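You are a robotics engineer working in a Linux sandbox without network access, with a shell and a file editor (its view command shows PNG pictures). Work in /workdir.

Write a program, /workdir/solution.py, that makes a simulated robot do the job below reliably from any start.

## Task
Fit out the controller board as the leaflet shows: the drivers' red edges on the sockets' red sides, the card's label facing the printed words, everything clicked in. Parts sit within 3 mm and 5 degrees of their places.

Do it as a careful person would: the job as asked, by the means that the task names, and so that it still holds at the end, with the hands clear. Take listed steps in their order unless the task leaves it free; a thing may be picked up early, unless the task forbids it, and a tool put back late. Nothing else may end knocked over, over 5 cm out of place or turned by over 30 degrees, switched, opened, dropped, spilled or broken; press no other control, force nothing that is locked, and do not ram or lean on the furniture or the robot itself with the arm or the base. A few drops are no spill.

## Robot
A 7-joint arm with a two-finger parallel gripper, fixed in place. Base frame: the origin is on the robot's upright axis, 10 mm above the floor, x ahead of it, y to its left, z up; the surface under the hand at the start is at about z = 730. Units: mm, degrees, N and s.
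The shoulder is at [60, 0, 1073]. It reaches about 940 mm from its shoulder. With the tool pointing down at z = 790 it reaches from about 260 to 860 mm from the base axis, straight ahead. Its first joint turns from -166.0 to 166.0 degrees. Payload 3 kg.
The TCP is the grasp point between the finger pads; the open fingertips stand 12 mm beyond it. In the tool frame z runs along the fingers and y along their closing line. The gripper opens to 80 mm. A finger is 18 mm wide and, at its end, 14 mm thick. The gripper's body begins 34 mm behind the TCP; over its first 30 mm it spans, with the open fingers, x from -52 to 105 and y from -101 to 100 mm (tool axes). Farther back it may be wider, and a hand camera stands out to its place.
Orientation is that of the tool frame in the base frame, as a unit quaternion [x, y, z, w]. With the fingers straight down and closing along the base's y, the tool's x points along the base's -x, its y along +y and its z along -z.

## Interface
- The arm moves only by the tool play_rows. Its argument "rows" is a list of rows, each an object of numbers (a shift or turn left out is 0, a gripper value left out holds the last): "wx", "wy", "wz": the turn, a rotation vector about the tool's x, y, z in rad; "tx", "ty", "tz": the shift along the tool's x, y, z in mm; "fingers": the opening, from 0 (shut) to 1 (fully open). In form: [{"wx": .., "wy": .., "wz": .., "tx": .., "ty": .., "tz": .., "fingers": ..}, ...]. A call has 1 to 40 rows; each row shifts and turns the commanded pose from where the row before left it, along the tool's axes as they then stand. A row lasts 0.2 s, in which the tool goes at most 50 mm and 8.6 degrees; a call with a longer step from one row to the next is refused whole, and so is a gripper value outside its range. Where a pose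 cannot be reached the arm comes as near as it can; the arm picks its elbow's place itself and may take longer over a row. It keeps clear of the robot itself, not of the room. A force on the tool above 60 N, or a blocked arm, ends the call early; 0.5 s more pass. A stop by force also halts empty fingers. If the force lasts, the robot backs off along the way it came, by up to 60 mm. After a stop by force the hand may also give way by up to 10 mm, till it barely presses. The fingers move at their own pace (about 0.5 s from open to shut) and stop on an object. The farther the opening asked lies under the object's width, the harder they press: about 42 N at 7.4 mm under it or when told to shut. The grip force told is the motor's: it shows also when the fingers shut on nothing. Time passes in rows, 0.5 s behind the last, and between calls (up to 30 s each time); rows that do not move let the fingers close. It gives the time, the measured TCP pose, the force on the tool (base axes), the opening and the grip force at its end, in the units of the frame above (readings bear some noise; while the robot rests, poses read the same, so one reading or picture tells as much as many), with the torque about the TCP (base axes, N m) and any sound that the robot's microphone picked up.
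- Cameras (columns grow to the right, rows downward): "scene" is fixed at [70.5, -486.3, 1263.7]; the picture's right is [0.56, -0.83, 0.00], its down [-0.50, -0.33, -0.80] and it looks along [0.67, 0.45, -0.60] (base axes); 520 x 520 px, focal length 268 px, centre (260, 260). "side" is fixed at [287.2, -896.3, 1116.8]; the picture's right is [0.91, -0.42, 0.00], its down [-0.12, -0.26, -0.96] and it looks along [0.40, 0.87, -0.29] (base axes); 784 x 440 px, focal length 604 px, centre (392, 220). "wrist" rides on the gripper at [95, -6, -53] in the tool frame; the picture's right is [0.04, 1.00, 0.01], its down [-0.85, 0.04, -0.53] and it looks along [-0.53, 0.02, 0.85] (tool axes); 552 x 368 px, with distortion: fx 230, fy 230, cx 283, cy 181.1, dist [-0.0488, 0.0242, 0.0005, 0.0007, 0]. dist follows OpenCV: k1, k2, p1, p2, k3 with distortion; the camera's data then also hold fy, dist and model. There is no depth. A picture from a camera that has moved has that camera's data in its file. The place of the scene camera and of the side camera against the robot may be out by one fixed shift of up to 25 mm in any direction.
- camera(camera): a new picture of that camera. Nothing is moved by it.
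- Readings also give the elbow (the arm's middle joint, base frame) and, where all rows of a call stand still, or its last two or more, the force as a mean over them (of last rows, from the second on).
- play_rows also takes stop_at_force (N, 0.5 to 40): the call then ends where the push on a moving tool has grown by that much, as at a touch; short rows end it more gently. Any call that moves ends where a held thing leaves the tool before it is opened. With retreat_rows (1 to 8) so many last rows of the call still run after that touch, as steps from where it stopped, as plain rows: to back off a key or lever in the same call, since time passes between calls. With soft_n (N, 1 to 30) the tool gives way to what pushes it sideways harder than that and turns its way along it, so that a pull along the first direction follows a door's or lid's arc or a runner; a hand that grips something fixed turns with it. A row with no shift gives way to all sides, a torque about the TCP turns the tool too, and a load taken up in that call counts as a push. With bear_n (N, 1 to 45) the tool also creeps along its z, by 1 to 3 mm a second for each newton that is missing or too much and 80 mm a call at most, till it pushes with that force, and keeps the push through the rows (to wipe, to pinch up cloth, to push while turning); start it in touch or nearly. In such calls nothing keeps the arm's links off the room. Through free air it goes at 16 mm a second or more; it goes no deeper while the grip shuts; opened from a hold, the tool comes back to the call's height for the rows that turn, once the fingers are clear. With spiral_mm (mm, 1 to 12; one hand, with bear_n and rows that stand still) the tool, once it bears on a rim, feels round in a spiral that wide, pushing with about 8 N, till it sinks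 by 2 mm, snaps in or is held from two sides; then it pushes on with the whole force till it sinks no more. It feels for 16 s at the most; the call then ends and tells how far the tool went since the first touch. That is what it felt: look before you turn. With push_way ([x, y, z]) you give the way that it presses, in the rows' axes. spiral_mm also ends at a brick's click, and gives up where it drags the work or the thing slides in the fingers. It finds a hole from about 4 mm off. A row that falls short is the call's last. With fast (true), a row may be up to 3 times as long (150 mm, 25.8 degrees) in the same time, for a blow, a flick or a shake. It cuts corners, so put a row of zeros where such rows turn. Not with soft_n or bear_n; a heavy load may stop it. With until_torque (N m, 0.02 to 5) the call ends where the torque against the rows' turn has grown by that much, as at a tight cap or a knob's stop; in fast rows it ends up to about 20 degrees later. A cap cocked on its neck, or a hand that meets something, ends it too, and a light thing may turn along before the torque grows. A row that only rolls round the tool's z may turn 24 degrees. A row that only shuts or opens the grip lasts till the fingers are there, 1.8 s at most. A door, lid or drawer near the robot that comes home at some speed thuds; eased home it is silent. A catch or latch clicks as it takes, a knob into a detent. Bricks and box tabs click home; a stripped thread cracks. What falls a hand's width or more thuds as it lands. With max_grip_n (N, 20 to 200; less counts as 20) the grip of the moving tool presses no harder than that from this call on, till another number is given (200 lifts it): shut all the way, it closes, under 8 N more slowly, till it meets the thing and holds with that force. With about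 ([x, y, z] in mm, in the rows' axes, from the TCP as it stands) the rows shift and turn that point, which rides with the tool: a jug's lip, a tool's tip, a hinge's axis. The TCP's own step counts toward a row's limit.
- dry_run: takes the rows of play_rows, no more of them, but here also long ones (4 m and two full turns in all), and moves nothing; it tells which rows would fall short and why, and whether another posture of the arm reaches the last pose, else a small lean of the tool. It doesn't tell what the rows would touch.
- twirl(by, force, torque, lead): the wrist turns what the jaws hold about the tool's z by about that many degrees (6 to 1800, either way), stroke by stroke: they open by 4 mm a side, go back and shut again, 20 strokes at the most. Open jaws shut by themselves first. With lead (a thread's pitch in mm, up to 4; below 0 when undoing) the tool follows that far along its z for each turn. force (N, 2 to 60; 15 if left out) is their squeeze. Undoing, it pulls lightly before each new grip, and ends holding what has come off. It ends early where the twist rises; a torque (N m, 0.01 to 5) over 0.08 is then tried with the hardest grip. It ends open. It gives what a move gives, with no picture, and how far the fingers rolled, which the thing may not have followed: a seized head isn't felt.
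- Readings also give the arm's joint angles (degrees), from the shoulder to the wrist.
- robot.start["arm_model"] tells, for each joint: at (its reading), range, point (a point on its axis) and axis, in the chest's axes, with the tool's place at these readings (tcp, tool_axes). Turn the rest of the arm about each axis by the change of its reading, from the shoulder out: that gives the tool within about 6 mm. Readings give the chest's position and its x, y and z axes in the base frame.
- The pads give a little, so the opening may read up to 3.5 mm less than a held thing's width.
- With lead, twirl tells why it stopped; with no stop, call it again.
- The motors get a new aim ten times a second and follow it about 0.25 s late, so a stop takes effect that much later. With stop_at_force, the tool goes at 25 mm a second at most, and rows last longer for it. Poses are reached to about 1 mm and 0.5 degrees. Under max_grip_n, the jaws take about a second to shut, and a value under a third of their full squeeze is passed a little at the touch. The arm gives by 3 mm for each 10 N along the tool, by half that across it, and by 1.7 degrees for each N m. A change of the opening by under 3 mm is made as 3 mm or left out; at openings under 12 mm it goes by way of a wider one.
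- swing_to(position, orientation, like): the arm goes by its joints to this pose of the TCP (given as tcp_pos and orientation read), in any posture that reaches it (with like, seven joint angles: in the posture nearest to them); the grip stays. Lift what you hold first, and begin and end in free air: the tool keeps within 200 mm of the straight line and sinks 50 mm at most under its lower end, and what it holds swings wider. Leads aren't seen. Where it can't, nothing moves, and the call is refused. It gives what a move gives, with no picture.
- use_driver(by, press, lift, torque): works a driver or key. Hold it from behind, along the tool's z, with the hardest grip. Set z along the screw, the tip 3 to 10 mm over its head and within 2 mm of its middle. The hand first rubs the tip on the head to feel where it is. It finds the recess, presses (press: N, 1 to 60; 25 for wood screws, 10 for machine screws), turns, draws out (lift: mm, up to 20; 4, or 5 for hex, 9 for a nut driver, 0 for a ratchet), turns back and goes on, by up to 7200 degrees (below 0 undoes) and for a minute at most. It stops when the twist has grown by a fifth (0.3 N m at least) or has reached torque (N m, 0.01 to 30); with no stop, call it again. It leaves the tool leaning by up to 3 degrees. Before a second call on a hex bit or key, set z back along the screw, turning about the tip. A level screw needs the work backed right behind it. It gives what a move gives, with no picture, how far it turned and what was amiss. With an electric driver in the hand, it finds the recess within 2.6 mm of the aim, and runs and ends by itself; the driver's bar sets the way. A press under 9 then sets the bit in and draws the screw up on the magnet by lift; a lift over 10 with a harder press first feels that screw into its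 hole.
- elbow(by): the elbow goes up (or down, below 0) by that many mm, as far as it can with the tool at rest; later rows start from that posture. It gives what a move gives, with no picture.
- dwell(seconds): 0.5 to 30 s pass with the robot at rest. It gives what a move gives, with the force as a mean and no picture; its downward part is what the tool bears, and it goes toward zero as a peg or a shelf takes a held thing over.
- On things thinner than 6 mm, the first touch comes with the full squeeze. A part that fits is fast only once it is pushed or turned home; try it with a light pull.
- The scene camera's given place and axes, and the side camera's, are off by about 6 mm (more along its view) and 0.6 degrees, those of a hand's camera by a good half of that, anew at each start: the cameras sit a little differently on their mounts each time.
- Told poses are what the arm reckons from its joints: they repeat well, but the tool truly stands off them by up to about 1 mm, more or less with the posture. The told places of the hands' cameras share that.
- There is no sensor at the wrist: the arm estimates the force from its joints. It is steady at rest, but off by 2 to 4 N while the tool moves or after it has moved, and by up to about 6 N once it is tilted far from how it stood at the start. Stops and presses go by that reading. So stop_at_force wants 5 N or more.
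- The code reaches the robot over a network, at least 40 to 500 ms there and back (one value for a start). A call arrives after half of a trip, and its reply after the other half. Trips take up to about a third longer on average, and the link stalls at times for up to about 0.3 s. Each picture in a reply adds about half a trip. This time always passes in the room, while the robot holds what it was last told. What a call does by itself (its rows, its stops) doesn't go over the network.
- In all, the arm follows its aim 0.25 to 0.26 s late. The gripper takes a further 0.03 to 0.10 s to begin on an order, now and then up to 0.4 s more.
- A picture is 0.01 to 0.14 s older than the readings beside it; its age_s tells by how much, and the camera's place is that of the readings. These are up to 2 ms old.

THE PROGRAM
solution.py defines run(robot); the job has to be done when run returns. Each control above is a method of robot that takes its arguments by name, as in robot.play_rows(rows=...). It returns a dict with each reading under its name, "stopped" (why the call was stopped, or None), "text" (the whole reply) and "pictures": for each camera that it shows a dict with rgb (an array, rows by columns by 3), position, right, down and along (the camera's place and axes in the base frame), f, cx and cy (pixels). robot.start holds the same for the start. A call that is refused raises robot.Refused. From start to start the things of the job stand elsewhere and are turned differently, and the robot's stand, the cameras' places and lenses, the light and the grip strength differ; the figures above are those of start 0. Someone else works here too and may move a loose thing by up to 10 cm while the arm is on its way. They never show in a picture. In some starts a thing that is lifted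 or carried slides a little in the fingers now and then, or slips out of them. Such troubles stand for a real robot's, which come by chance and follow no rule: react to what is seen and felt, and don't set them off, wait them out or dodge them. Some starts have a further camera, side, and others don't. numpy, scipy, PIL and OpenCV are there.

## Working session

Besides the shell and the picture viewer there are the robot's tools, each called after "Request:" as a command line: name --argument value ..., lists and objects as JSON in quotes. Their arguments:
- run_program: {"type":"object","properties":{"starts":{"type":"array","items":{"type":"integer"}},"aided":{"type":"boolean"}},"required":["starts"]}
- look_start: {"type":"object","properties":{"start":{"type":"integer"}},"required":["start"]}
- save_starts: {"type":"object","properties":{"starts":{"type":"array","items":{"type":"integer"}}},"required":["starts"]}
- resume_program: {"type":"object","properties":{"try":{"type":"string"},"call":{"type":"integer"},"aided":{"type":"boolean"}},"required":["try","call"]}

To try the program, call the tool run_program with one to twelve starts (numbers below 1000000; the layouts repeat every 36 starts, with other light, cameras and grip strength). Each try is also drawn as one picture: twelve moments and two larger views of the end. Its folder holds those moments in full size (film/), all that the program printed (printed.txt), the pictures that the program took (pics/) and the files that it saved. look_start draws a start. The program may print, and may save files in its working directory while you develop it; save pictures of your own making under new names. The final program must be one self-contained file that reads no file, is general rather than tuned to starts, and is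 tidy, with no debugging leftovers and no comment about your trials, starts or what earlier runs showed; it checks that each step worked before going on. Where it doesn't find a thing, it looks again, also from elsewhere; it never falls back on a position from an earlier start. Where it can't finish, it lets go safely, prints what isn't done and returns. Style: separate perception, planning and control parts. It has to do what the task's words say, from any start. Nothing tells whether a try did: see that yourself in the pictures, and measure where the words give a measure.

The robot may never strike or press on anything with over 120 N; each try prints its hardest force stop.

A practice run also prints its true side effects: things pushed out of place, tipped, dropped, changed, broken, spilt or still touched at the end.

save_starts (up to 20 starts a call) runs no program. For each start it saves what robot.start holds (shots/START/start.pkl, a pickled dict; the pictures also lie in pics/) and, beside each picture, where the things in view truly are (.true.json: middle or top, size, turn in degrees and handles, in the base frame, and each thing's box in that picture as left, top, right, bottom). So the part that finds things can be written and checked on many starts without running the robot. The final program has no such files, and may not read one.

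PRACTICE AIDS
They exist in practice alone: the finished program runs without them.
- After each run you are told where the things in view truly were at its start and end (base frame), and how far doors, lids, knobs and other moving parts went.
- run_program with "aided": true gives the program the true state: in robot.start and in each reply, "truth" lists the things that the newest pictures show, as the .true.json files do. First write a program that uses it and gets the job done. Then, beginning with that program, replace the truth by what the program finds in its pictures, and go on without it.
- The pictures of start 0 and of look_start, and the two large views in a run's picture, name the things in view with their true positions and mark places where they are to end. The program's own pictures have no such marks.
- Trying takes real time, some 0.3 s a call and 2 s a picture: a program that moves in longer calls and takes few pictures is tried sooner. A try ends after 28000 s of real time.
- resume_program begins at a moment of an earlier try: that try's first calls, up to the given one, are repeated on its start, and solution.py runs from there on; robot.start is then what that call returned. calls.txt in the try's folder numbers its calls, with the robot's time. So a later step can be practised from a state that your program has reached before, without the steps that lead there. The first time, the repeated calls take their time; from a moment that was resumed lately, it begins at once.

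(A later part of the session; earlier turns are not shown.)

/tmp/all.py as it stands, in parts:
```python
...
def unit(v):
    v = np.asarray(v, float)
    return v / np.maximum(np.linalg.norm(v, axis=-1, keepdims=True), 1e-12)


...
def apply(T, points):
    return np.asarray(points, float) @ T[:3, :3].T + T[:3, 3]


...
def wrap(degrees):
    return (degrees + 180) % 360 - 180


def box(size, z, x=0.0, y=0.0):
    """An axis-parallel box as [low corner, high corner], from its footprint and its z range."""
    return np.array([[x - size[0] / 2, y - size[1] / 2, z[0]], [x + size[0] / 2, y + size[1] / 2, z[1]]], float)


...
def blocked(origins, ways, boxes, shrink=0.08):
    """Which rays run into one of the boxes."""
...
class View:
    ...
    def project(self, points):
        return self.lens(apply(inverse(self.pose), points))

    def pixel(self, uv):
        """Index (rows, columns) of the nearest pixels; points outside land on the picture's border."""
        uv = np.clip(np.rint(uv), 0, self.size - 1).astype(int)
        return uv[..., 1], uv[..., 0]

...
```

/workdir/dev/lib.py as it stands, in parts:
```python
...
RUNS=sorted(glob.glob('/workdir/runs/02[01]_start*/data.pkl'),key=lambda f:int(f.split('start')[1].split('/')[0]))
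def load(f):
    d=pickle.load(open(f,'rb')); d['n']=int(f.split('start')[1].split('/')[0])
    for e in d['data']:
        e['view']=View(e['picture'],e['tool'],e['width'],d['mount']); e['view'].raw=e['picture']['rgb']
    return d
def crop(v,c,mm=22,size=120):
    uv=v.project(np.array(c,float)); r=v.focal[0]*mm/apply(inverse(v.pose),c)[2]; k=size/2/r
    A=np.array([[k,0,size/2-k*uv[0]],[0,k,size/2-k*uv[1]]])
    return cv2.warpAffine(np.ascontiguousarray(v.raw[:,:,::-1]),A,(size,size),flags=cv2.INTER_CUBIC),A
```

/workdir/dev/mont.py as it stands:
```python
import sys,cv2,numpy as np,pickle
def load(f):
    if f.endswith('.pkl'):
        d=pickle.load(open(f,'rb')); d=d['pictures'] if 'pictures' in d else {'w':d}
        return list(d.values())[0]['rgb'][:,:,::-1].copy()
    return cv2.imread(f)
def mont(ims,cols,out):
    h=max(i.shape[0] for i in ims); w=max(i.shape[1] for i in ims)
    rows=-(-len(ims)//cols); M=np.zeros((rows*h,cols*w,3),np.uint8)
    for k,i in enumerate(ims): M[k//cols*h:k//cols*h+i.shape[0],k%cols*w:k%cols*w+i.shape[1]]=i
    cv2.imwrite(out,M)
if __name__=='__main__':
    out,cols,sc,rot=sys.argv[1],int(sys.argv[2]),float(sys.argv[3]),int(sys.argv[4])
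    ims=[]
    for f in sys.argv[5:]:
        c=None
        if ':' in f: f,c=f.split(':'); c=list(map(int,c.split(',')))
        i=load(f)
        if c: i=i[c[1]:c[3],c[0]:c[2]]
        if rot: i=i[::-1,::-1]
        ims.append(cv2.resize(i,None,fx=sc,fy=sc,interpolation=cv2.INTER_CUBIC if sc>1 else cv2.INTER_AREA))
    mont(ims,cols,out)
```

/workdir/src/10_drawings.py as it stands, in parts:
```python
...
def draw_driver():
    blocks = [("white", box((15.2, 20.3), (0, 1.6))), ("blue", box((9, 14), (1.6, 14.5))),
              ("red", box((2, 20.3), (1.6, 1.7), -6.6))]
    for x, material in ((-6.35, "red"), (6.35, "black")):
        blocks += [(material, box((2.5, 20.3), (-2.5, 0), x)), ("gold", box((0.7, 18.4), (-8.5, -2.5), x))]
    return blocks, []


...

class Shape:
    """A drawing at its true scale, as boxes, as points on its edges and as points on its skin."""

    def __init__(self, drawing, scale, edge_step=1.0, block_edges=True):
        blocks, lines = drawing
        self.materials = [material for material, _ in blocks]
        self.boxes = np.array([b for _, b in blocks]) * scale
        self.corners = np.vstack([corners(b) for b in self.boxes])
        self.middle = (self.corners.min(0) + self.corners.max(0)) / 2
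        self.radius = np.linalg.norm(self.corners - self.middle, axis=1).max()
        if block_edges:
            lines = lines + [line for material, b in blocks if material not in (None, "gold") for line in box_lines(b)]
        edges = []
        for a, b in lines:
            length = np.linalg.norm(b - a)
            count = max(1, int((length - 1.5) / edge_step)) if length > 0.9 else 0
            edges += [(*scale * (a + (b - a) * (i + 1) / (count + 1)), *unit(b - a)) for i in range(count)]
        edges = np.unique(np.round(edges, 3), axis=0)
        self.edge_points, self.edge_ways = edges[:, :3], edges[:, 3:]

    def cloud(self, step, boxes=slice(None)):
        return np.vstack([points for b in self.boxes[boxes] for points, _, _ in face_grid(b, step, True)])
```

```bash
cd /workdir && cat src/40_arm_model.py src/60_arm.py dev/lib.py dev/collect.py
```

```text
# ======================================================================================
# Planning: the arm's reach and the hand's ways
# ======================================================================================

DOWN = pose(np.diag([-1.0, 1.0, -1.0]))


def hand(at, yaw, tilt=0.0):
    """The tool pointing down, turned by yaw; a tilt above 0 lowers its camera side."""
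    return shift(at) @ turn(EZ, yaw) @ DOWN @ turn(EY, -tilt)


def raised(T, by):
    return shift(0, 0, by) @ T


def hand_yaw(T):
    """The tool's yaw, counted the way round that the last joint allows."""
    middle = heading(T[:3, 3]) + 45
    return middle + wrap(heading(T[:3, 1]) - 90 - middle)


def between(A, B, step=40.0, degrees=8.0):
    """Poses on the straight way from A to B, without A."""
    yaw_a, yaw_b = hand_yaw(A), hand_yaw(B)
    lean_a, lean_b = (turn(EZ, -yaw_a) @ A)[:3, :3], (turn(EZ, -yaw_b) @ B)[:3, :3]
    lean, way = rotvec(lean_a.T @ lean_b), B[:3, 3] - A[:3, 3]
    swing = np.linalg.norm(np.degrees(lean_a @ lean) + EZ * (yaw_b - yaw_a))
    count = max(1, int(np.ceil(max(np.linalg.norm(way) / step, swing / degrees))))
    return [pose(turn(EZ, yaw_a + f * (yaw_b - yaw_a))[:3, :3] @ lean_a @ cv2.Rodrigues(f * lean)[0], A[:3, 3] + f * way)
            for f in np.arange(1, count + 1) / count]


class Kinematics:
    def __init__(self, start):
        model = start["arm_model"]
        chest = pose(np.transpose(start["chest axes"]), start["chest position"])
        self.rest, self.limits = np.array(model["at"], float), np.array(model["range"], float)
        self.points, self.axes = apply(chest, model["point"]), unit(model["axis"]) @ chest[:3, :3].T
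        self.tool = chest @ pose(Rotation.from_matrix(np.transpose(model["tool_axes"])).as_matrix(), model["tcp"])

    def forward(self, joints):
        """The tool's pose, and a point on each joint's axis with that axis."""
        rot, at = np.eye(3), np.zeros(3)
        points, axes = [], []
        for point, axis, change in zip(self.points, self.axes, np.radians(joints - self.rest)):
            points.append(rot @ point + at)
            axes.append(rot @ axis)
            rot = rot @ cv2.Rodrigues(axis * change)[0]
            at = points[-1] - rot @ point
        return pose(rot, at) @ self.tool, np.array(points), np.array(axes)

    def stretch(self, T):
        """The least distance of the wrist from the shoulder for a tool pose, as a share of the arm's length."""
        way = T[..., :3, 3] - 207 * T[..., :3, 2] - self.points[1]
        along = (way * T[..., :3, 2]).sum(-1)
        return np.hypot(along, np.sqrt(np.maximum((way ** 2).sum(-1) - along ** 2, 0)) - 88) / 719

    def posture(self, T):
        """Joint angles for a tool pose with the elbow up and room to the joints' limits, or None."""
        if self.stretch(T) > 0.985:
            return None
        way = heading(T[:3, 3] - 207 * T[:3, 2] - self.points[0])
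        joints = np.array([way, 25, 0, 105, 0, 50, way - hand_yaw(T)])
        pull = np.array([0, 0, 3e-3, 0, 2e-4, 0, 0])
        for ease in (1,) * 9 + (0.1, 0.01, 0.0, 0.0):
            now, points, axes = self.forward(joints)
            error = np.r_[(T[:3, 3] - now[:3, 3]) / 300, cv2.Rodrigues(T[:3, :3] @ now[:3, :3].T)[0][:, 0]]
            slopes = np.c_[np.cross(axes, now[:3, 3] - points) / 300, axes].T
            step = np.linalg.solve(slopes.T @ slopes + np.diag(ease * (pull + 0.005) + 1e-5),
                                   slopes.T @ error - ease * pull * np.radians(joints))
            joints = joints + np.degrees(step) * min(1, 0.6 / (np.abs(step).max() + 1e-9))
        off = gap(self.forward(joints)[0], T)
        inside = (joints > self.limits[:, 0] + 8).all() and (joints < self.limits[:, 1] - 8).all()
        return joints if inside and off[0] < 1 and off[1] < 0.5 else None


# ======================================================================================
# Control: the arm
# ======================================================================================

class Trouble(Exception):
    """A step did not go as planned."""


class Arm:
    """Plays rows and keeps track of the pose that the arm is aiming at."""

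    def __init__(self, robot):
        self.robot = robot
        self.mount = np.eye(4)
        self.note(robot.start)
        self.aim = self.tool

    def note(self, reply):
        self.tool = pose(Rotation.from_quat(reply["orientation"]).as_matrix(), reply["tcp_pos"])
        self.force, self.joints = np.array(reply["wrist_force"]), np.array(reply["joint angles"])
        self.width, self.stopped, self.text = reply["width"], reply.get("stopped"), reply.get("text", "")

    def heard(self, *sounds):
        return any(sound in line for line in self.text.splitlines() if line.startswith("heard") for sound in sounds)

    def play(self, poses, opening=None, **options):
        """Go through the poses, a row each. Tells whether the arm got through them unstopped."""
        steps = [inverse(A) @ B for A, B in zip([self.aim, *poses], poses)]
        rows = [dict(zip(("tx", "ty", "tz", "wx", "wy", "wz"), map(float, (*D[:3, 3], *rotvec(D))))) for D in steps]
        if opening is not None:
            rows[0]["fingers"] = float(np.clip(opening / 80, 0, 1))
        for first in range(0, len(rows), 40):
            self.note(self.robot.play_rows(rows=rows[first:first + 40], **options))
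            if self.stopped or "out of reach" in self.text:
                self.aim = self.tool
                return False
        self.aim = poses[-1]
        return True

    def through(self, *goals, step=40.0):
        poses = [self.aim]
        for goal in goals:
            poses += between(poses[-1], goal, step)
        return poses[1:]

    def move(self, *goals, step=40.0, opening=None):
        """Move through free air; the measured pose then corrects the belief about the aim."""
        if not self.play(self.through(*goals, step=step), opening):
            raise Trouble(self.stopped or "a pose was out of reach")
        off = inverse(self.aim) @ self.tool
        distance, degrees = gap(self.aim, self.tool)
        self.aim = self.aim @ twist((0.5 if distance < 2 and degrees < 1 else 1) * np.r_[off[:3, 3], rotvec(off)])

    def grip(self, opening, **options):
        self.play([self.aim], opening, **options)

    def look(self):
        return View(self.robot.camera(camera="wrist")["pictures"]["wrist"], self.tool, self.width, self.mount)
import glob,sys,pickle,time,json
sys.path.insert(0,'/workdir/dev')
_src=''.join(open(f).read() for f in sorted(glob.glob('/workdir/src/*.py')))
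open('/tmp/all.py','w').write(_src)
exec(compile(_src,'/tmp/all.py','exec'))
np.set_printoptions(precision=2,suppress=True,linewidth=200)
from mont import mont
from truths import things
RUNS=sorted(glob.glob('/workdir/runs/02[01]_start*/data.pkl'),key=lambda f:int(f.split('start')[1].split('/')[0]))
def load(f):
    d=pickle.load(open(f,'rb')); d['n']=int(f.split('start')[1].split('/')[0])
    for e in d['data']:
        e['view']=View(e['picture'],e['tool'],e['width'],d['mount']); e['view'].raw=e['picture']['rgb']
    return d
def crop(v,c,mm=22,size=120):
    uv=v.project(np.array(c,float)); r=v.focal[0]*mm/apply(inverse(v.pose),c)[2]; k=size/2/r
    A=np.array([[k,0,size/2-k*uv[0]],[0,k,size/2-k*uv[1]]])
    return cv2.warpAffine(np.ascontiguousarray(v.raw[:,:,::-1]),A,(size,size),flags=cv2.INTER_CUBIC),A


import pickle,time
np.set_printoptions(precision=2,suppress=True,linewidth=200)
def run(robot):
    t0=time.time()
    arm=Arm(robot); kin=Kinematics(robot.start); data=[]
    first=View(robot.start['pictures']['wrist']); bracket=inverse(arm.tool)@first.told
    def eye_at(eye,yaw,tilt):
        T=hand((0,0,0),yaw,tilt); return shift(np.array(eye)-apply(T,bracket[:3,3]))@T
    def look(tag):
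        o=robot.camera(camera='wrist'); p=o['pictures']['wrist']
        data.append(dict(tag=tag,picture=p,tool=arm.tool,width=arm.width,truth=o.get('truth'),joints=arm.joints))
        print(tag,arm.joints,kin.posture(arm.tool))
        return View(p,arm.tool,arm.width,arm.mount)
    res={}
    try:
        _,K=spot_kit(View(robot.start['pictures']['scene']),(600,0,748))
        az=heading(K[:3,3]); front=heading(K[:3,1])
        arm.move(hand(apply(K,[60,-120,270]),front,10)); look('leaflet')
        arm.move(eye_at(apply(K,[0,-90,210]),front,-10)); views=[look('cal')]
        spots=[spot_controller(views[-1],K,0.965,70)]; K=spots[0][1]; K=shift(K[:3,3])@turn(EZ,heading(K[:3,0])); K[2,3]=752
        for yaw,tilt,back,h in ((-90,-5,60,150),(0,-25,10,175),(90,-30,0,175),(90,10,110,135),(180,0,70,140)):
            y=az+yaw; arm.move(eye_at(K[:3,3]+[-back*np.cos(np.radians(y)),-back*np.sin(np.radians(y)),h],y,tilt)); views.append(look('cal'))
            spots.append(spot_controller(views[-1],K,0.965,70))
        B,s,arm.mount=calibrate(views,spots); res=dict(B=B,s=s,mount=arm.mount)
        print([round(x[0],2) for x in spots],B[:3,3],heading(B[:3,0]),s,arm.mount[:3,3],np.degrees(rotvec(arm.mount)))
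        for x,y in ((-230,90),(0,110),(230,90),(230,-60),(0,-110),(-230,-60)):
            e=apply(B,[x,y,235]); arm.move(eye_at(e,heading(e)+175 if y>0 else front,-22 if y>0 else -15)); look('survey')
        assert 725<B[2,3]<770
        parts={}
        for d in data:
            for t in d['truth']:
                if t['name'].split()[-1] in('driver','fuse','plug','card','bracket'): parts[tuple(t['centre'])]=t
        for c,t in sorted(parts.items(),key=lambda i:apply(inverse(B),i[0])[0]):
            c=np.array(c); l=apply(inverse(B),c)
            yaw=heading(c)+(175 if l[1]<40 else 100 if l[0]<0 else 130)
            if l[1]>105: continue
            T=hand([c[0],c[1],B[2,3]+(72 if l[0]>-260 else 85)],yaw); T2=T@shift(-70,0,0)
            if kin.posture(T) is None or kin.posture(T2) is None: continue
            arm.move(T2,opening=60); look('top '+t['name']); data[-1]['c']=c
            arm.move(T); look('side '+t['name']); data[-1]['c']=c
        P=hand(apply(B,[0,-230,0]),az+90); tz=B[2,3]-9*s
        arm.move(raised(arm.aim,20),raised(P,100),raised(P,-9*s+12+5),opening=20); f=arm.force[2]
        for d in (0,-1.5,-3,-4.5):
            arm.play(arm.through(raised(P,-9*s+12+d),step=1.5)); print('touch',d,arm.tool[2,3]-12-tz,arm.force[2]-f)
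            if arm.force[2]-f>7: break
        res['touch']=arm.tool[2,3]-12; look('touch')
        arm.move(raised(P,100))
    finally:
        pickle.dump(dict(res,data=data,start=dict(robot.start)),open('data.pkl','wb'))
        print('real',time.time()-t0); print(' '*3000)
```

```bash
cd /workdir && cat dev/mont.py dev/truths.py && cat > /tmp/v.py <<'E'
exec(open('/workdir/dev/lib.py').read())
d=load(RUNS[0])
print(d['n'],d['s'],[e['tag'] for e in d['data']])
for t in d['data'][8]['truth']: print(t)
ims=[]
for f in (RUNS[0],RUNS[4],RUNS[7]):
    d=load(f)
    for e in d['data']:
        if e['tag']=='survey': ims.append(e['picture']['rgb'][:,:,::-1])
rows=[np.hstack(ims[i:i+3]) for i in range(0,12,3)]
cv2.imwrite('/tmp/a.png',np.vstack(rows))
E
python3 /tmp/v.py
```

```text
import sys,cv2,numpy as np,pickle
def load(f):
    if f.endswith('.pkl'):
        d=pickle.load(open(f,'rb')); d=d['pictures'] if 'pictures' in d else {'w':d}
        return list(d.values())[0]['rgb'][:,:,::-1].copy()
    return cv2.imread(f)
def mont(ims,cols,out):
    h=max(i.shape[0] for i in ims); w=max(i.shape[1] for i in ims)
    rows=-(-len(ims)//cols); M=np.zeros((rows*h,cols*w,3),np.uint8)
    for k,i in enumerate(ims): M[k//cols*h:k//cols*h+i.shape[0],k%cols*w:k%cols*w+i.shape[1]]=i
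    cv2.imwrite(out,M)
if __name__=='__main__':
    out,cols,sc,rot=sys.argv[1],int(sys.argv[2]),float(sys.argv[3]),int(sys.argv[4])
    ims=[]
    for f in sys.argv[5:]:
        c=None
        if ':' in f: f,c=f.split(':'); c=list(map(int,c.split(',')))
        i=load(f)
        if c: i=i[c[1]:c[3],c[0]:c[2]]
        if rot: i=i[::-1,::-1]
        ims.append(cv2.resize(i,None,fx=sc,fy=sc,interpolation=cv2.INTER_CUBIC if sc>1 else cv2.INTER_AREA))
    mont(ims,cols,out)
import json,glob,numpy as np
def things(s):
    th={}
    for f in glob.glob(f'/workdir/shots/{s}/pics/*.true.json'):
        for t in json.load(open(f))['things']: th[(t['name'],tuple(t['centre']))]=t
    return list(th.values())
if __name__=='__main__':
  for s in range(40):
    th=things(s)
    b=[t for t in th if t['name']=='controller kit board']
    if not b: print(s,'none'); continue
    b=b[0]; y=np.radians(b['yaw']); R=np.array([[np.cos(y),-np.sin(y)],[np.sin(y),np.cos(y)]]); z=b['foot_top_z'][0]+9; S=b['size'][0]/600
    out=[]
    for t in th:
        if 'kit board' in t['name']: continue
        p=(np.array(t['centre'][:2])-b['centre'][:2])@R+[0,24*S]
        n={'stepper driver':'D','red fuse':'R','yellow fuse':'Y','memory card':'C','two-way terminal plug':'2','four-way terminal plug':'4','fan bracket':'F','controller board':'B','controller leaflet':'L'}.get(t['name'],t['name'])
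        out.append(f"{n}({p[0]:.0f},{p[1]:.0f},{t['centre'][2]-z:.0f}|{t.get('tilt')})"+(f"{t['yaw']-b['yaw']:.0f}{t['size']}" if n=='L' else '') if n!='B' else '')
    print(s,[int(v) for v in b['centre'][:2]],int(b['yaw']),f'{S:.3f}',' '.join(sorted(out)))
0 0.9962811478548128 ['leaflet', 'cal', 'cal', 'cal', 'cal', 'cal', 'cal', 'survey', 'survey', 'survey', 'survey', 'survey', 'survey', 'top stepper driver', 'side stepper driver', 'top fan bracket', 'side fan bracket', 'top stepper driver', 'side stepper driver', 'top stepper driver', 'side stepper driver', 'top stepper driver', 'side stepper driver', 'top stepper driver', 'side stepper driver', 'top two-way terminal plug', 'side two-way terminal plug', 'top four-way terminal plug', 'side four-way terminal plug', 'top yellow fuse', 'side yellow fuse', 'top memory card', 'side memory card', 'top red fuse', 'side red fuse', 'touch']
{'name': 'stepper driver', 'centre': [590.0, 72.0, 747.0], 'size': [15.0, 20.0, 23.0], 'yaw': -66.0, 'tilt': 104, 'foot_top_z': [736.0, 757.0]}
{'name': 'stepper driver', 'centre': [533.0, 21.0, 747.0], 'size': [15.0, 20.0, 23.0], 'yaw': -44.0, 'tilt': 104, 'foot_top_z': [736.0, 757.0]}
{'name': 'stepper driver', 'centre': [541.0, 166.0, 747.0], 'size': [15.0, 20.0, 23.0], 'yaw': -162.0, 'tilt': 104, 'foot_top_z': [736.0, 757.0]}
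{'name': 'stepper driver', 'centre': [713.0, -66.0, 747.0], 'size': [15.0, 20.0, 23.0], 'yaw': -6.0, 'tilt': 104, 'foot_top_z': [736.0, 757.0]}
{'name': 'stepper driver', 'centre': [715.0, -123.0, 747.0], 'size': [15.0, 20.0, 23.0], 'yaw': -1.0, 'tilt': 104, 'foot_top_z': [736.0, 757.0]}
{'name': 'red fuse', 'centre': [697.0, -383.0, 742.0], 'size': [19.0, 5.0, 19.0], 'yaw': -145.0, 'tilt': 88, 'foot_top_z': [739.0, 745.0]}
{'name': 'yellow fuse', 'centre': [576.0, -366.0, 742.0], 'size': [19.0, 5.0, 19.0], 'yaw': 138.0, 'tilt': 88, 'foot_top_z': [739.0, 745.0]}
{'name': 'memory card', 'centre': [618.0, -364.0, 755.0], 'size': [24.0, 2.0, 32.0], 'yaw': -97.0, 'tilt': 0, 'foot_top_z': [739.0, 771.0]}
{'name': 'two-way terminal plug', 'centre': [716.0, -242.0, 746.0], 'size': [15.0, 13.0, 22.0], 'yaw': 22.0, 'tilt': 90, 'foot_top_z': [739.0, 752.0]}
{'name': 'four-way terminal plug', 'centre': [552.0, -268.0, 746.0], 'size': [30.0, 13.0, 22.0], 'yaw': -116.0, 'tilt': 90, 'foot_top_z': [739.0, 752.0]}
{'name': 'fan bracket', 'centre': [689.0, 107.0, 753.0], 'size': [163.0, 44.0, 14.0], 'yaw': 129.0, 'tilt': 6, 'foot_top_z': [739.0, 768.0]}
{'name': 'controller board', 'centre': [620.0, -116.0, 763.0], 'size': [199.0, 115.0, 47.0], 'yaw': -84.0, 'tilt': 0, 'foot_top_z': [739.0, 786.0]}
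{'name': 'controller kit board', 'centre': [644.0, -113.0, 740.0], 'size': [596.0, 219.0, 19.0], 'yaw': -84.0, 'tilt': 0, 'foot_top_z': [730.0, 749.0]}
{'name': 'controller leaflet', 'centre': [936.0, -234.0, 863.0], 'size': [420.0, 193.0, 265.0], 'yaw': -77.0, 'tilt': 0, 'foot_top_z': [730.0, 996.0]}
```

View /tmp/a.png

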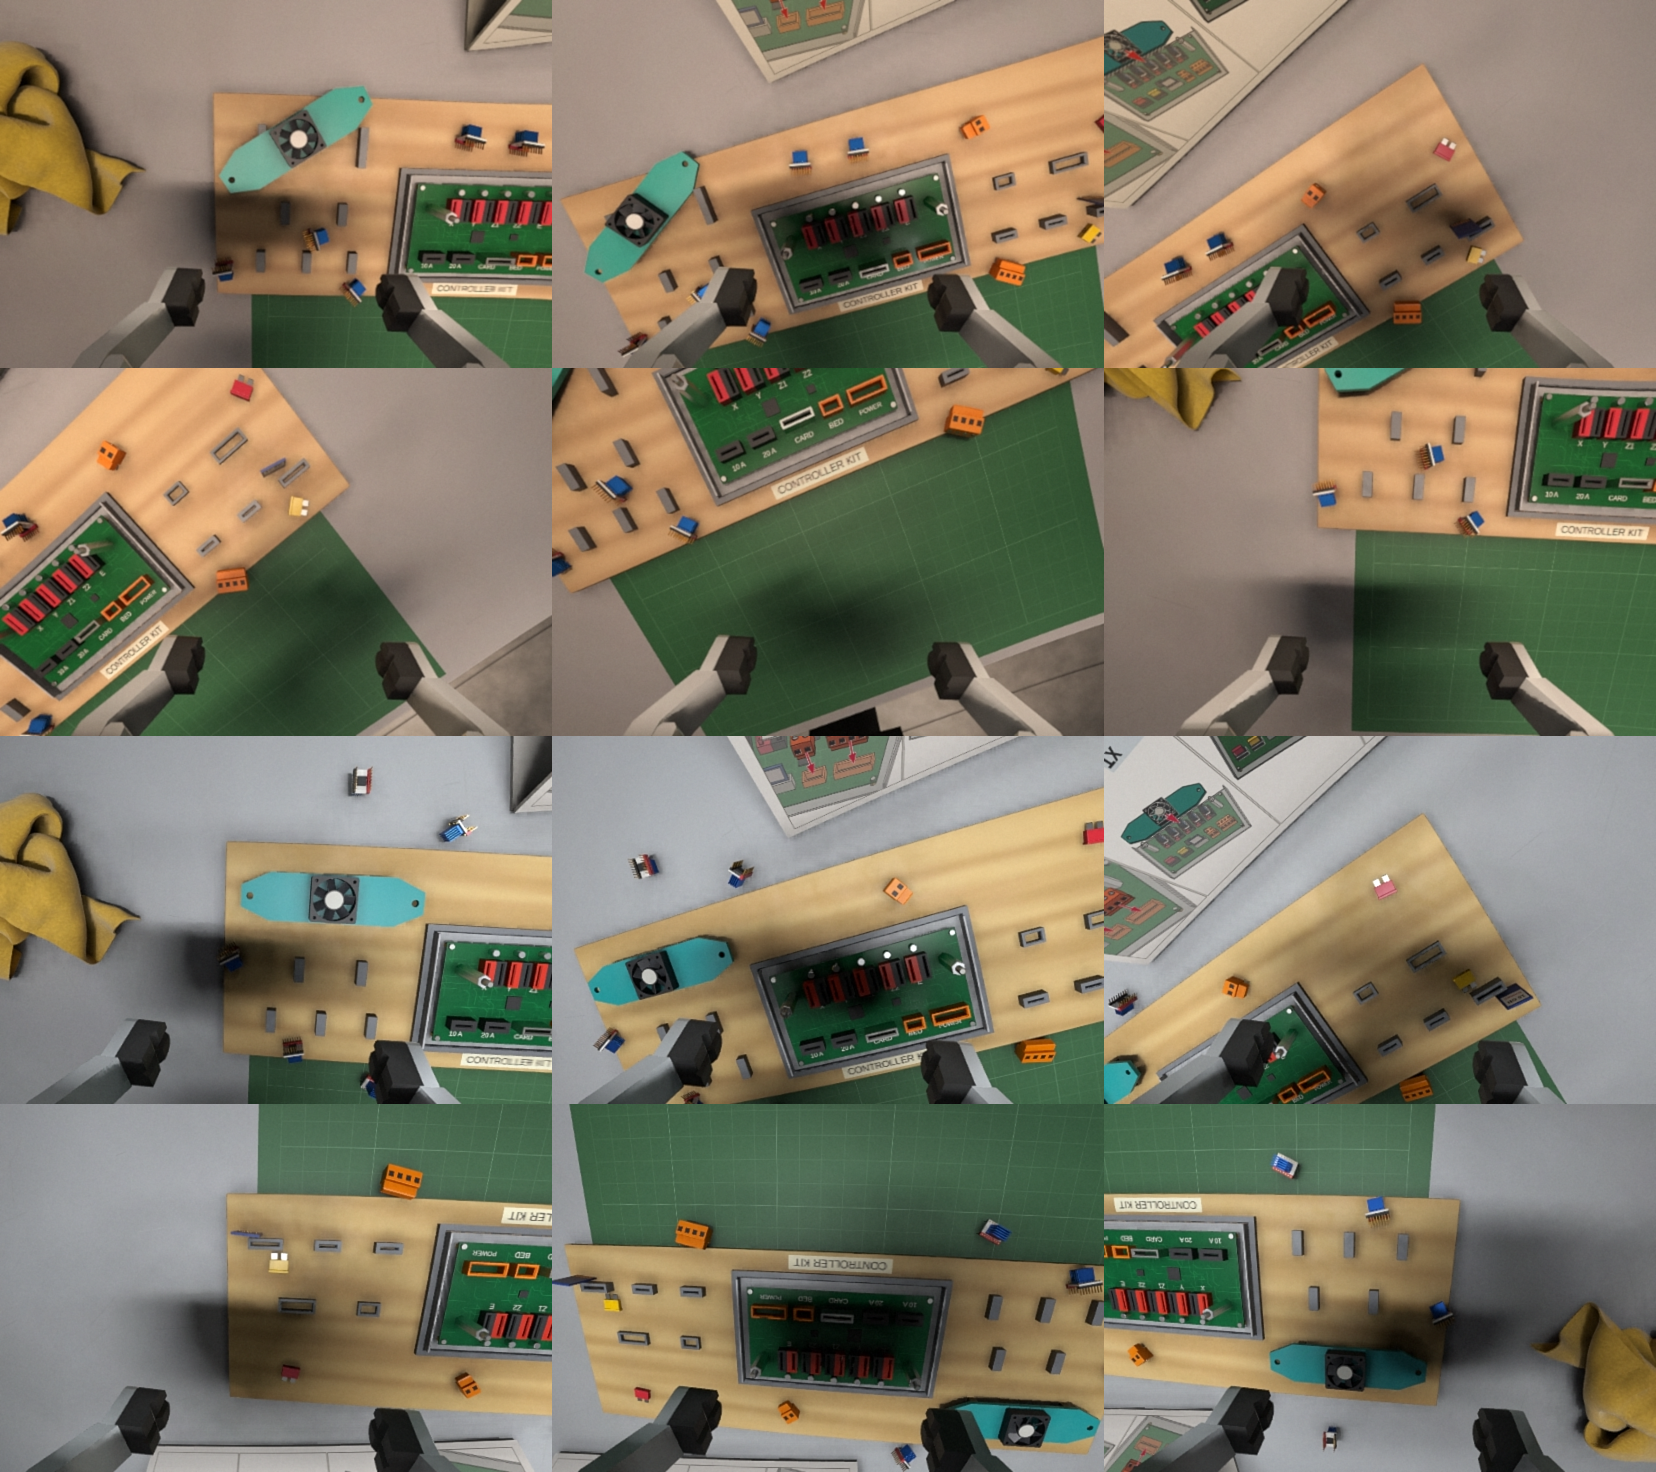

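```bash
cd /workdir && cat > /tmp/v.py <<'E'
exec(open('/workdir/dev/lib.py').read())
ims=[]
for f in (RUNS[0],RUNS[4],RUNS[6],RUNS[9],RUNS[12]):
    d=load(f); row=[]
    for e in d['data']:
        if 'c' in e and 'fan' not in e['tag']: row.append(crop(e['view'],e['c'],20,130)[0])
    row+=[np.zeros_like(row[0])]*(24-len(row)); ims+=row
    print(d['n'])
mont(ims,12,'/tmp/b.png')
E
python3 /tmp/v.py; python3 dev/truths.py | cut -c1-330 | sed 's/L([^)]*)[^]]*]//; s/towel([^)]*)//' | head -20
```

```text
0
8
10
16
33
0 [644, -113] -84 0.993  2(136,82,7|90) 4(145,-84,7|90) C(247,-28,16|0) D(-145,-73,8|104) D(-190,-11,8|104) D(-288,-49,8|104) D(-40,97,8|104) D(17,93,8|104) F(-214,92,14|6) R(274,48,3|88) Y(245,-70,3|88)
1 none
2 [594, 392] -40 0.950  2(144,90,5|90) 4(251,99,5|90) C(231,-34,14|0) D(-122,141,2|0) D(-203,-54,6|104) D(-254,-73,6|104) D(-273,-12,6|104) D(-65,120,6|104) F(-189,81,15|0) R(296,49,-7|88) Y(256,0,1|88) yellow 
3 none
4 [536, 447] -47 0.955  2(239,43,6|90) 4(211,107,6|90) C(245,-56,15|0) D(-114,3,6|104) D(-154,-66,6|104) D(-318,49,2|180) D(-86,-124,-2|104) D(17,116,6|104) F(-191,79,16|0) R(210,1,2|88) Y(148,-78,2|88)
5 none
6 none
7 [603, 394] -44 0.955  2(47,101,6|90) 4(217,-11,6|90) C(231,-49,15|0) D(-135,26,7|104) D(-195,26,7|104) D(-225,-52,7|104) D(-240,159,1|104) D(-298,-7,1|104) F(-191,81,16|0) R(204,-72,2|88) Y(268,3,2|88)
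8 none
9 [607, 280] -85 0.973  2(169,84,6|90) 4(220,78,6|90) C(264,-65,15|0) D(-163,35,7|104) D(-203,143,-2|104) D(-228,-60,7|104) D(-281,32,7|104) D(-288,-25,7|104) F(-195,82,16|0)  R(201,-89,-2|119) Y(-54,-97,-7|88)
10 [606, -14] -87 0.977  2(190,50,6|90) 4(129,-18,6|90) C(247,-66,15|0) D(-135,-18,7|104) D(-156,180,2|180) D(-248,145,0|104) D(-8,124,7|104) D(111,-103,2|180) F(-195,83,16|0) R(260,34,2|88) Y(250,99,2|88)
11 none
12 none
13 none
14 [683, 97] -90 0.925  2(-165,-12,6|90) 4(181,-78,6|90) C(258,-52,14|0) D(-120,-8,6|104) D(-156,-97,0|104) D(-195,-112,-2|104) D(-22,114,6|104) D(-290,25,2|180) F(-185,77,15|0) R(241,105,2|88) Y(-79,-92,-7|88)
15 none
16 [614, -259] -92 0.952  2(-6,106,5|90) 4(216,99,5|90) C(248,-68,15|0) D(-133,42,6|104) D(-201,133,2|147) D(-216,-90,3|67) D(-233,-8,6|104) D(-334,-10,-3|104) F(-203,86,15|0) R(302,9,-7|88) Y(258,82,1|88) yellow 
17 [645, -144] -86 0.970  2(112,145,-3|90) 4(143,-78,6|90) C(231,-44,15|0) D(-169,-103,-2|104) D(-246,-105,0|104) D(-324,-15,-2|104) D(160,85,6|104) D(48,89,6|104) F(-195,80,16|0) R(238,-73,2|88) Y(283,4,2|88)
18 none
19 none
```

View /tmp/b.png

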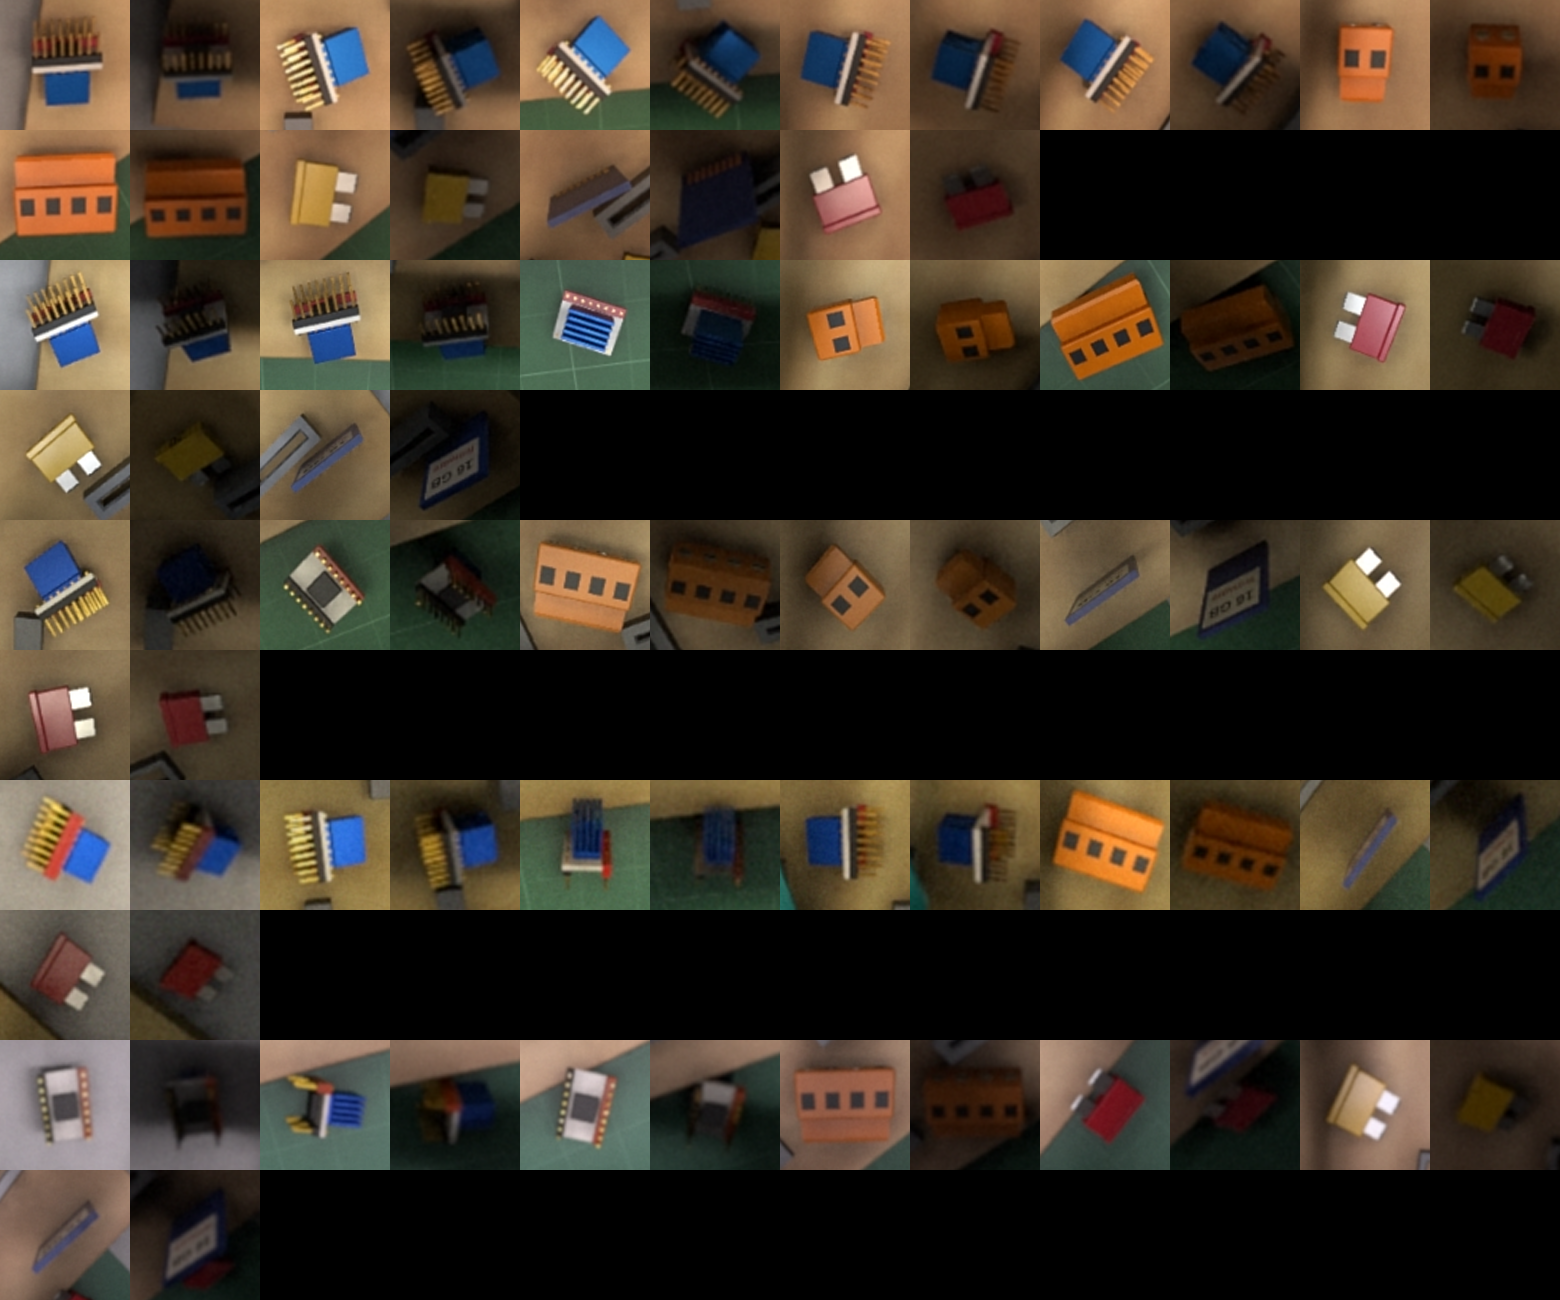

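```bash
cd /workdir && python3 - <<'E'
import re
p='src/10_drawings.py'; s=open(p).read()
s=s.replace('''              ("red", box((2, 20.3), (1.6, 1.7), -6.6))]''','''              ("red", box((2.2, 20.4), (0, 1.7), -6.6)), ("black", box((7, 7), (-1, 0)))]''')
s=s.replace('''class Shape:
    """A drawing at its true scale, as boxes, as points on its edges and as points on its skin."""
''','''def sphere_points(count):
    z, a = 1 - (2 * np.arange(count) + 1) / count, np.arange(count) * np.pi * (3 - np.sqrt(5))
    return np.c_[np.sqrt(1 - z * z) * np.cos(a), np.sqrt(1 - z * z) * np.sin(a), z]


class Skin:
    """Small patches that cover a shape, each with its material and the sides from which it shows."""
    SIDES = sphere_points(400)

    def __init__(self, shape, step):
        patches = [(*point, *normal * area, k) for k, b in enumerate(shape.boxes)
                   for points, normal, area in face_grid(b, step, False) for point in points if area > 0.15 * step]
        patches = np.array(patches)
        points, normals = patches[:, :3], unit(patches[:, 3:6])
        shows = ~blocked(points + 0.02 * normals, self.SIDES[:, None], shape.boxes, 0.0)
        keep = (shows & (self.SIDES @ normals.T > 0.2)).mean(0) > 0.03
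        self.points, self.areas = np.float32(points[keep]), np.float32(patches[keep, 3:6])
        self.shows = (shows | (self.SIDES @ normals.T < 0))[:, keep]
        self.materials = sorted(set(shape.materials))
        self.material = np.array([self.materials.index(shape.materials[int(k)]) for k in patches[keep, 6]])


class Shape:
    """A drawing at its true scale, as boxes and as points on its edges."""
''')
open(p,'w').write(s)
E
cat > /tmp/v.py <<'E'
exec(open('/workdir/dev/lib.py').read())
def hsv(c):
    c=np.float32(c).reshape(-1,1,3); h=cv2.cvtColor(c,cv2.COLOR_RGB2HSV)[:,0]; return h
for f in RUNS:
    d=load(f); B,s=d['B'],d['s']
    vs=[e['view'] for e in d['data'] if e['tag'] in('cal','survey')]
    def col(P):
        W=apply(B,np.array(P,float)*s); o=[]
        for v in vs:
            uv=v.project(W); k=v.clear[v.pixel(uv)]; o.append(v.rgb[v.pixel(uv)][k])
        return np.vstack(o)
    g=col([(x,y,4.9) for x in range(-100,101,10) for y in(-62,62)]); g=g[g.max(1)>30]
    w=np.median(g/g.mean(1,keepdims=True),0)
    h=col([(x,y+k,7.7) for x, y in ((-250, -41), (-200, -41), (-150, -41), (-225, 14), (-165, 14)) for k in(-5,0,5)]); w2=np.median(h/h.mean(1,keepdims=True),0)
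    o=f"{d['n']:2d} {w}{w2} {np.median(g.mean(1)):3.0f}"
    for n,P in dict(wood=[(x,y,0) for x in range(-280,281,10) for y in(-70,50,120)],mat=[(x,y,-9) for x in range(-100,50,10) for y in(-130,-170)],table=[(x,y,-9) for x in range(-300,-100,10) for y in(150,190)],red=[(x-9,y,18) for x in(-48,-24,0,24,48) for y in(18,24,30)]).items():
        c=hsv(col(P)/w*[.99,.99,1.02]); c[:,0]=wrap(c[:,0]); q=np.percentile(c,[10,50,90],axis=0)
        o+=f" {n} h{q[0,0]:.0f}/{q[1,0]:.0f}/{q[2,0]:.0f} s{q[0,1]:.2f}/{q[1,1]:.2f}/{q[2,1]:.2f} v{q[1,2]:.0f}"
    print(o)
E
python3 /tmp/v.py
```

```text
 0 [1.09 0.99 0.92][1.09 0.99 0.92] 109 wood h28/33/133 s0.08/0.37/0.50 v162 mat h133/135/137 s0.32/0.39/0.42 v86 table h-65/-41/-6 s0.02/0.03/0.06 v151 red h-6/-4/-1 s0.45/0.62/0.69 v117
 2 [1.03 0.96 1.  ][1.03 0.96 1.  ]  90 wood h30/34/135 s0.11/0.44/0.53 v132 mat h164/166/168 s0.30/0.38/0.45 v61 table h-136/148/166 s0.02/0.02/0.06 v115 red h-2/-1/6 s0.49/0.66/0.82 v88
 3 [1.03 0.97 1.  ][1.03 0.96 1.  ]  65 wood h23/28/124 s0.09/0.32/0.38 v103 mat h145/147/149 s0.38/0.43/0.46 v63 table h-9/26/49 s0.02/0.04/0.40 v98 red h-10/-8/-3 s0.43/0.61/0.73 v55
 5 [1.11 0.99 0.9 ][1.12 0.99 0.89]  75 wood h24/38/82 s0.08/0.34/0.42 v124 mat h114/149/151 s0.30/0.42/0.46 v64 table h-10/21/38 s0.02/0.03/0.05 v115 red h4/7/13 s0.34/0.54/0.70 v62
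 8 [0.97 0.99 1.03][0.97 0.99 1.04] 105 wood h34/36/130 s0.13/0.43/0.49 v167 mat h127/128/130 s0.26/0.32/0.36 v93 table h-124/-94/-53 s0.01/0.01/0.02 v170 red h4/5/7 s0.49/0.66/0.80 v113
 9 [1.04 1.02 0.94][1.03 1.02 0.95] 125 wood h28/32/131 s0.07/0.30/0.34 v194 mat h145/146/147 s0.27/0.33/0.35 v122 table h-138/-131/-111 s0.02/0.02/0.08 v236 red h-5/-3/0 s0.40/0.59/0.68 v138
10 [1.03 1.02 0.95][1.03 1.02 0.95]  86 wood h30/35/133 s0.08/0.33/0.39 v131 mat h139/141/144 s0.32/0.39/0.43 v68 table h-67/-16/27 s0.01/0.01/0.08 v135 red h-0/2/5 s0.41/0.57/0.70 v93
12 [1.01 1.04 0.95][1.01 1.04 0.96]  84 wood h25/28/123 s0.12/0.35/0.47 v133 mat h162/163/165 s0.39/0.47/0.52 v70 table h-116/72/145 s0.00/0.01/0.02 v139 red h-11/-9/-4 s0.40/0.60/0.72 v91
13 [1.08 1.01 0.91][1.07 1.01 0.92] 113 wood h32/36/128 s0.10/0.46/0.54 v177 mat h141/143/145 s0.32/0.38/0.42 v99 table h-125/-113/-99 s0.02/0.03/0.04 v179 red h-2/0/6 s0.51/0.65/0.84 v121
16 [1.06 1.02 0.92][1.06 1.02 0.92]  92 wood h35/42/142 s0.12/0.43/0.52 v144 mat h147/150/153 s0.33/0.38/0.41 v99 table h-103/-87/-40 s0.02/0.03/0.05 v173 red h10/12/16 s0.51/0.75/0.82 v95
19 [0.99 1.03 0.98][0.99 1.03 0.98]  89 wood h25/31/137 s0.07/0.32/0.51 v142 mat h141/144/148 s0.26/0.30/0.33 v88 table h-138/-102/27 s0.01/0.02/0.35 v159 red h-7/-5/-1 s0.44/0.58/0.71 v79
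27 [0.92 0.97 1.12][0.91 0.97 1.12]  84 wood h33/36/131 s0.15/0.40/0.44 v140 mat h151/152/154 s0.35/0.39/0.42 v71 table h-41/8/31 s0.01/0.02/0.04 v136 red h4/5/7 s0.49/0.65/0.77 v88
33 [1.01 0.96 1.02][1.01 0.96 1.03] 110 wood h25/31/137 s0.09/0.31/0.52 v168 mat h151/152/154 s0.27/0.35/0.38 v103 table h-145/-124/7 s0.01/0.02/0.22 v188 red h-6/-5/-0 s0.40/0.59/0.68 v117
34 [1.06 0.98 0.96][1.06 0.98 0.97]  79 wood h27/33/126 s0.09/0.34/0.42 v125 mat h140/143/146 s0.32/0.39/0.42 v72 table h-107/2/47 s0.01/0.01/0.04 v128 red h-5/-3/2 s0.43/0.60/0.69 v79
```

```bash
cd /workdir && cat > /tmp/v.py <<'E'
exec(open('/workdir/dev/lib.py').read())
def hsv(c):
    c=np.float32(c).reshape(-1,1,3); h=cv2.cvtColor(c,cv2.COLOR_RGB2HSV)[:,0]; return h
for f in RUNS:
    d=load(f); B,s=d['B'],d['s']
    vs=[e['view'] for e in d['data'] if e['tag'] in('cal','survey') or 'top' in e['tag']]
    def col(W):
        o=[]
        for v in vs:
            uv=v.project(W); k=v.clear[v.pixel(uv)]; o.append(v.rgb[v.pixel(uv)][k])
        return np.vstack(o)
    L=lambda P:apply(B,np.array(P,float)*s)
    g=col(L([(x,y,4.9) for x in range(-100,101,10) for y in(-62,62)])); g=g[g.max(1)>30]
    w=np.median(g/g.mean(1,keepdims=True),0)
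    tr={tuple(t['centre']):t for e in d['data'] for t in e['truth']}
    C=lambda n:np.array([c for c,t in tr.items() if n in t['name']],float).reshape(-1,3)
    ball=lambda P,r:(P[:,None]+r*sphere_points(12)).reshape(-1,3)
    o=f"{d['n']:2d}"
    for n,(W,lo,hi) in dict(Rs=(L([(x-9,y,18) for x in(-48,-24,0,24,48) for y in(18,24,30)]),-30,30),Rf=(ball(C('red fuse'),1),-40,30),Os=(L([(x,-28+y,18.4) for x in(56,66,76) for y in(-5,5)]),0,60),Op=(ball(C('plug'),3),0,60),Y=(ball(C('yellow fuse'),1),10,80),Bl=(ball(C('driver'),7),-175,-90),Nv=(C('card')-[0,0,6],-175,-60),Te=(ball(C('fan'),1)+np.tile(sphere_points(12),(len(C('fan')),1))*[45,45,0],140,230),Wd=(L([(x,120,0) for x in range(-280,281,10)]),10,60)).items():
        if not len(W): continue
        c=hsv(col(W)/w*[.99,.99,1.02]); 
        if n!='Te': c[:,0]=wrap(c[:,0])
        c=c[(c[:,0]>lo)&(c[:,0]<hi)&(c[:,1]>.2)]
        if not len(c): continue
        q=np.percentile(c,[10,50,90],axis=0)
        o+=f" {n} {q[1,0]:.0f}±{(q[2,0]-q[0,0])/2:.0f} s{q[0,1]*100:.0f}/{q[1,1]*100:.0f}/{q[2,1]*100:.0f}|"
    print(o)
E
python3 /tmp/v.py
```

```text
 0 Rs -4±3 s47/62/72| Rf -6±2 s22/69/75| Os 22±3 s53/63/73| Op 25±3 s61/75/90| Y 45±3 s48/69/83| Bl -145±4 s39/77/84| Nv -109±3 s34/34/35| Te 173±2 s38/56/61| Wd 33±2 s34/37/41|
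 2 Rs -1±4 s50/66/82| Rf 4±12 s48/59/72| Os 23±3 s62/70/81| Op 24±3 s52/75/88| Y 48±3 s43/78/90| Bl -135±5 s41/81/88| Nv -115±9 s21/34/49| Te 192±2 s40/57/66| Wd 34±2 s42/44/48|
 3 Rs -8±3 s43/62/73| Rf -2±1 s74/77/79| Os 17±3 s42/54/65| Op 26±2 s76/85/94| Y 46±1 s65/84/89| Bl -142±6 s39/71/82| Te 184±2 s44/58/66| Wd 28±3 s31/33/35|
 5 Rs 7±5 s35/54/70| Rf 14±1 s82/95/97| Os 28±3 s42/52/65| Op 17±2 s60/69/83| Y 52±2 s81/89/97| Bl -134±10 s33/73/83| Te 187±3 s40/57/62| Wd 38±2 s32/34/39|
 8 Rs 5±2 s51/68/84| Rf -4±1 s45/69/77| Os 26±2 s65/76/84| Op 27±2 s73/93/99| Y 44±3 s43/87/95| Bl -142±5 s40/75/84| Nv -124±0 s34/34/34| Te 181±2 s40/68/73| Wd 37±2 s41/44/49|
 9 Rs -3±3 s42/60/69| Rf 12±6 s51/69/80| Os 22±3 s48/58/64| Op 24±4 s46/78/87| Y 53±5 s46/77/85| Bl -135±4 s30/68/74| Nv -114±5 s23/30/36| Te 174±5 s32/57/65| Wd 33±5 s25/31/33|
10 Rs 2±3 s42/58/72| Rf -3±2 s28/69/71| Os 23±3 s49/58/68| Op 27±2 s53/68/83| Y 46±3 s36/76/85| Bl -137±4 s44/70/76| Nv -104±11 s27/43/58| Te 191±1 s49/66/71| Wd 35±2 s31/34/36|
12 Rs -9±4 s42/61/74| Rf -6±3 s54/69/75| Os 18±3 s48/58/67| Op 26±2 s59/75/91| Y 44±2 s49/80/87| Bl -142±4 s35/74/84| Nv -120±0 s33/33/33| Te 189±3 s40/64/72| Wd 28±2 s33/36/42|
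13 Rs 0±4 s51/66/82| Rf -7±1 s56/75/77| Os 26±4 s55/70/82| Op 26±3 s57/72/88| Y 49±6 s71/82/92| Bl -143±4 s37/77/84| Nv -118±3 s26/28/30| Te 188±7 s32/65/70| Wd 36±2 s43/47/51|
16 Rs 12±3 s53/75/83| Rf 3±7 s38/69/78| Os 31±5 s58/69/84| Op 31±4 s67/93/100| Y 50±2 s48/92/97| Bl -137±6 s38/79/88| Nv -125±0 s67/67/67| Te 180±6 s41/64/75| Wd 42±4 s41/45/61|
19 Rs -5±3 s45/58/70| Rf -3±3 s26/67/72| Os 19±3 s50/57/67| Op 27±2 s53/76/89| Y 47±8 s44/68/83| Bl -138±6 s33/76/84| Nv -128±3 s22/26/30| Te 172±1 s43/56/62| Wd 31±2 s31/33/36|
27 Rs 5±1 s49/66/77| Rf -8±1 s31/84/84| Os 25±2 s61/67/76| Op 20±3 s57/76/91| Y 43±1 s76/90/99| Bl -139±8 s47/82/93| Nv -114±0 s41/41/41| Te 184±4 s41/66/73| Wd 36±2 s39/41/44|
33 Rs -5±3 s40/59/67| Rf -5±1 s66/79/82| Os 21±3 s49/59/65| Op 23±3 s51/70/75| Y 44±4 s37/87/94| Bl -135±7 s35/72/80| Nv -105±0 s23/23/23| Te 178±3 s37/63/67| Wd 31±3 s30/32/44|
34 Rs -3±4 s42/59/68| Rf -2±1 s27/75/79| Os 22±3 s47/57/66| Op 20±2 s48/68/83| Y 47±2 s64/89/97| Bl -137±8 s38/68/81| Nv -113±22 s23/29/64| Te 186±5 s30/52/62| Wd 33±2 s32/34/37|
```

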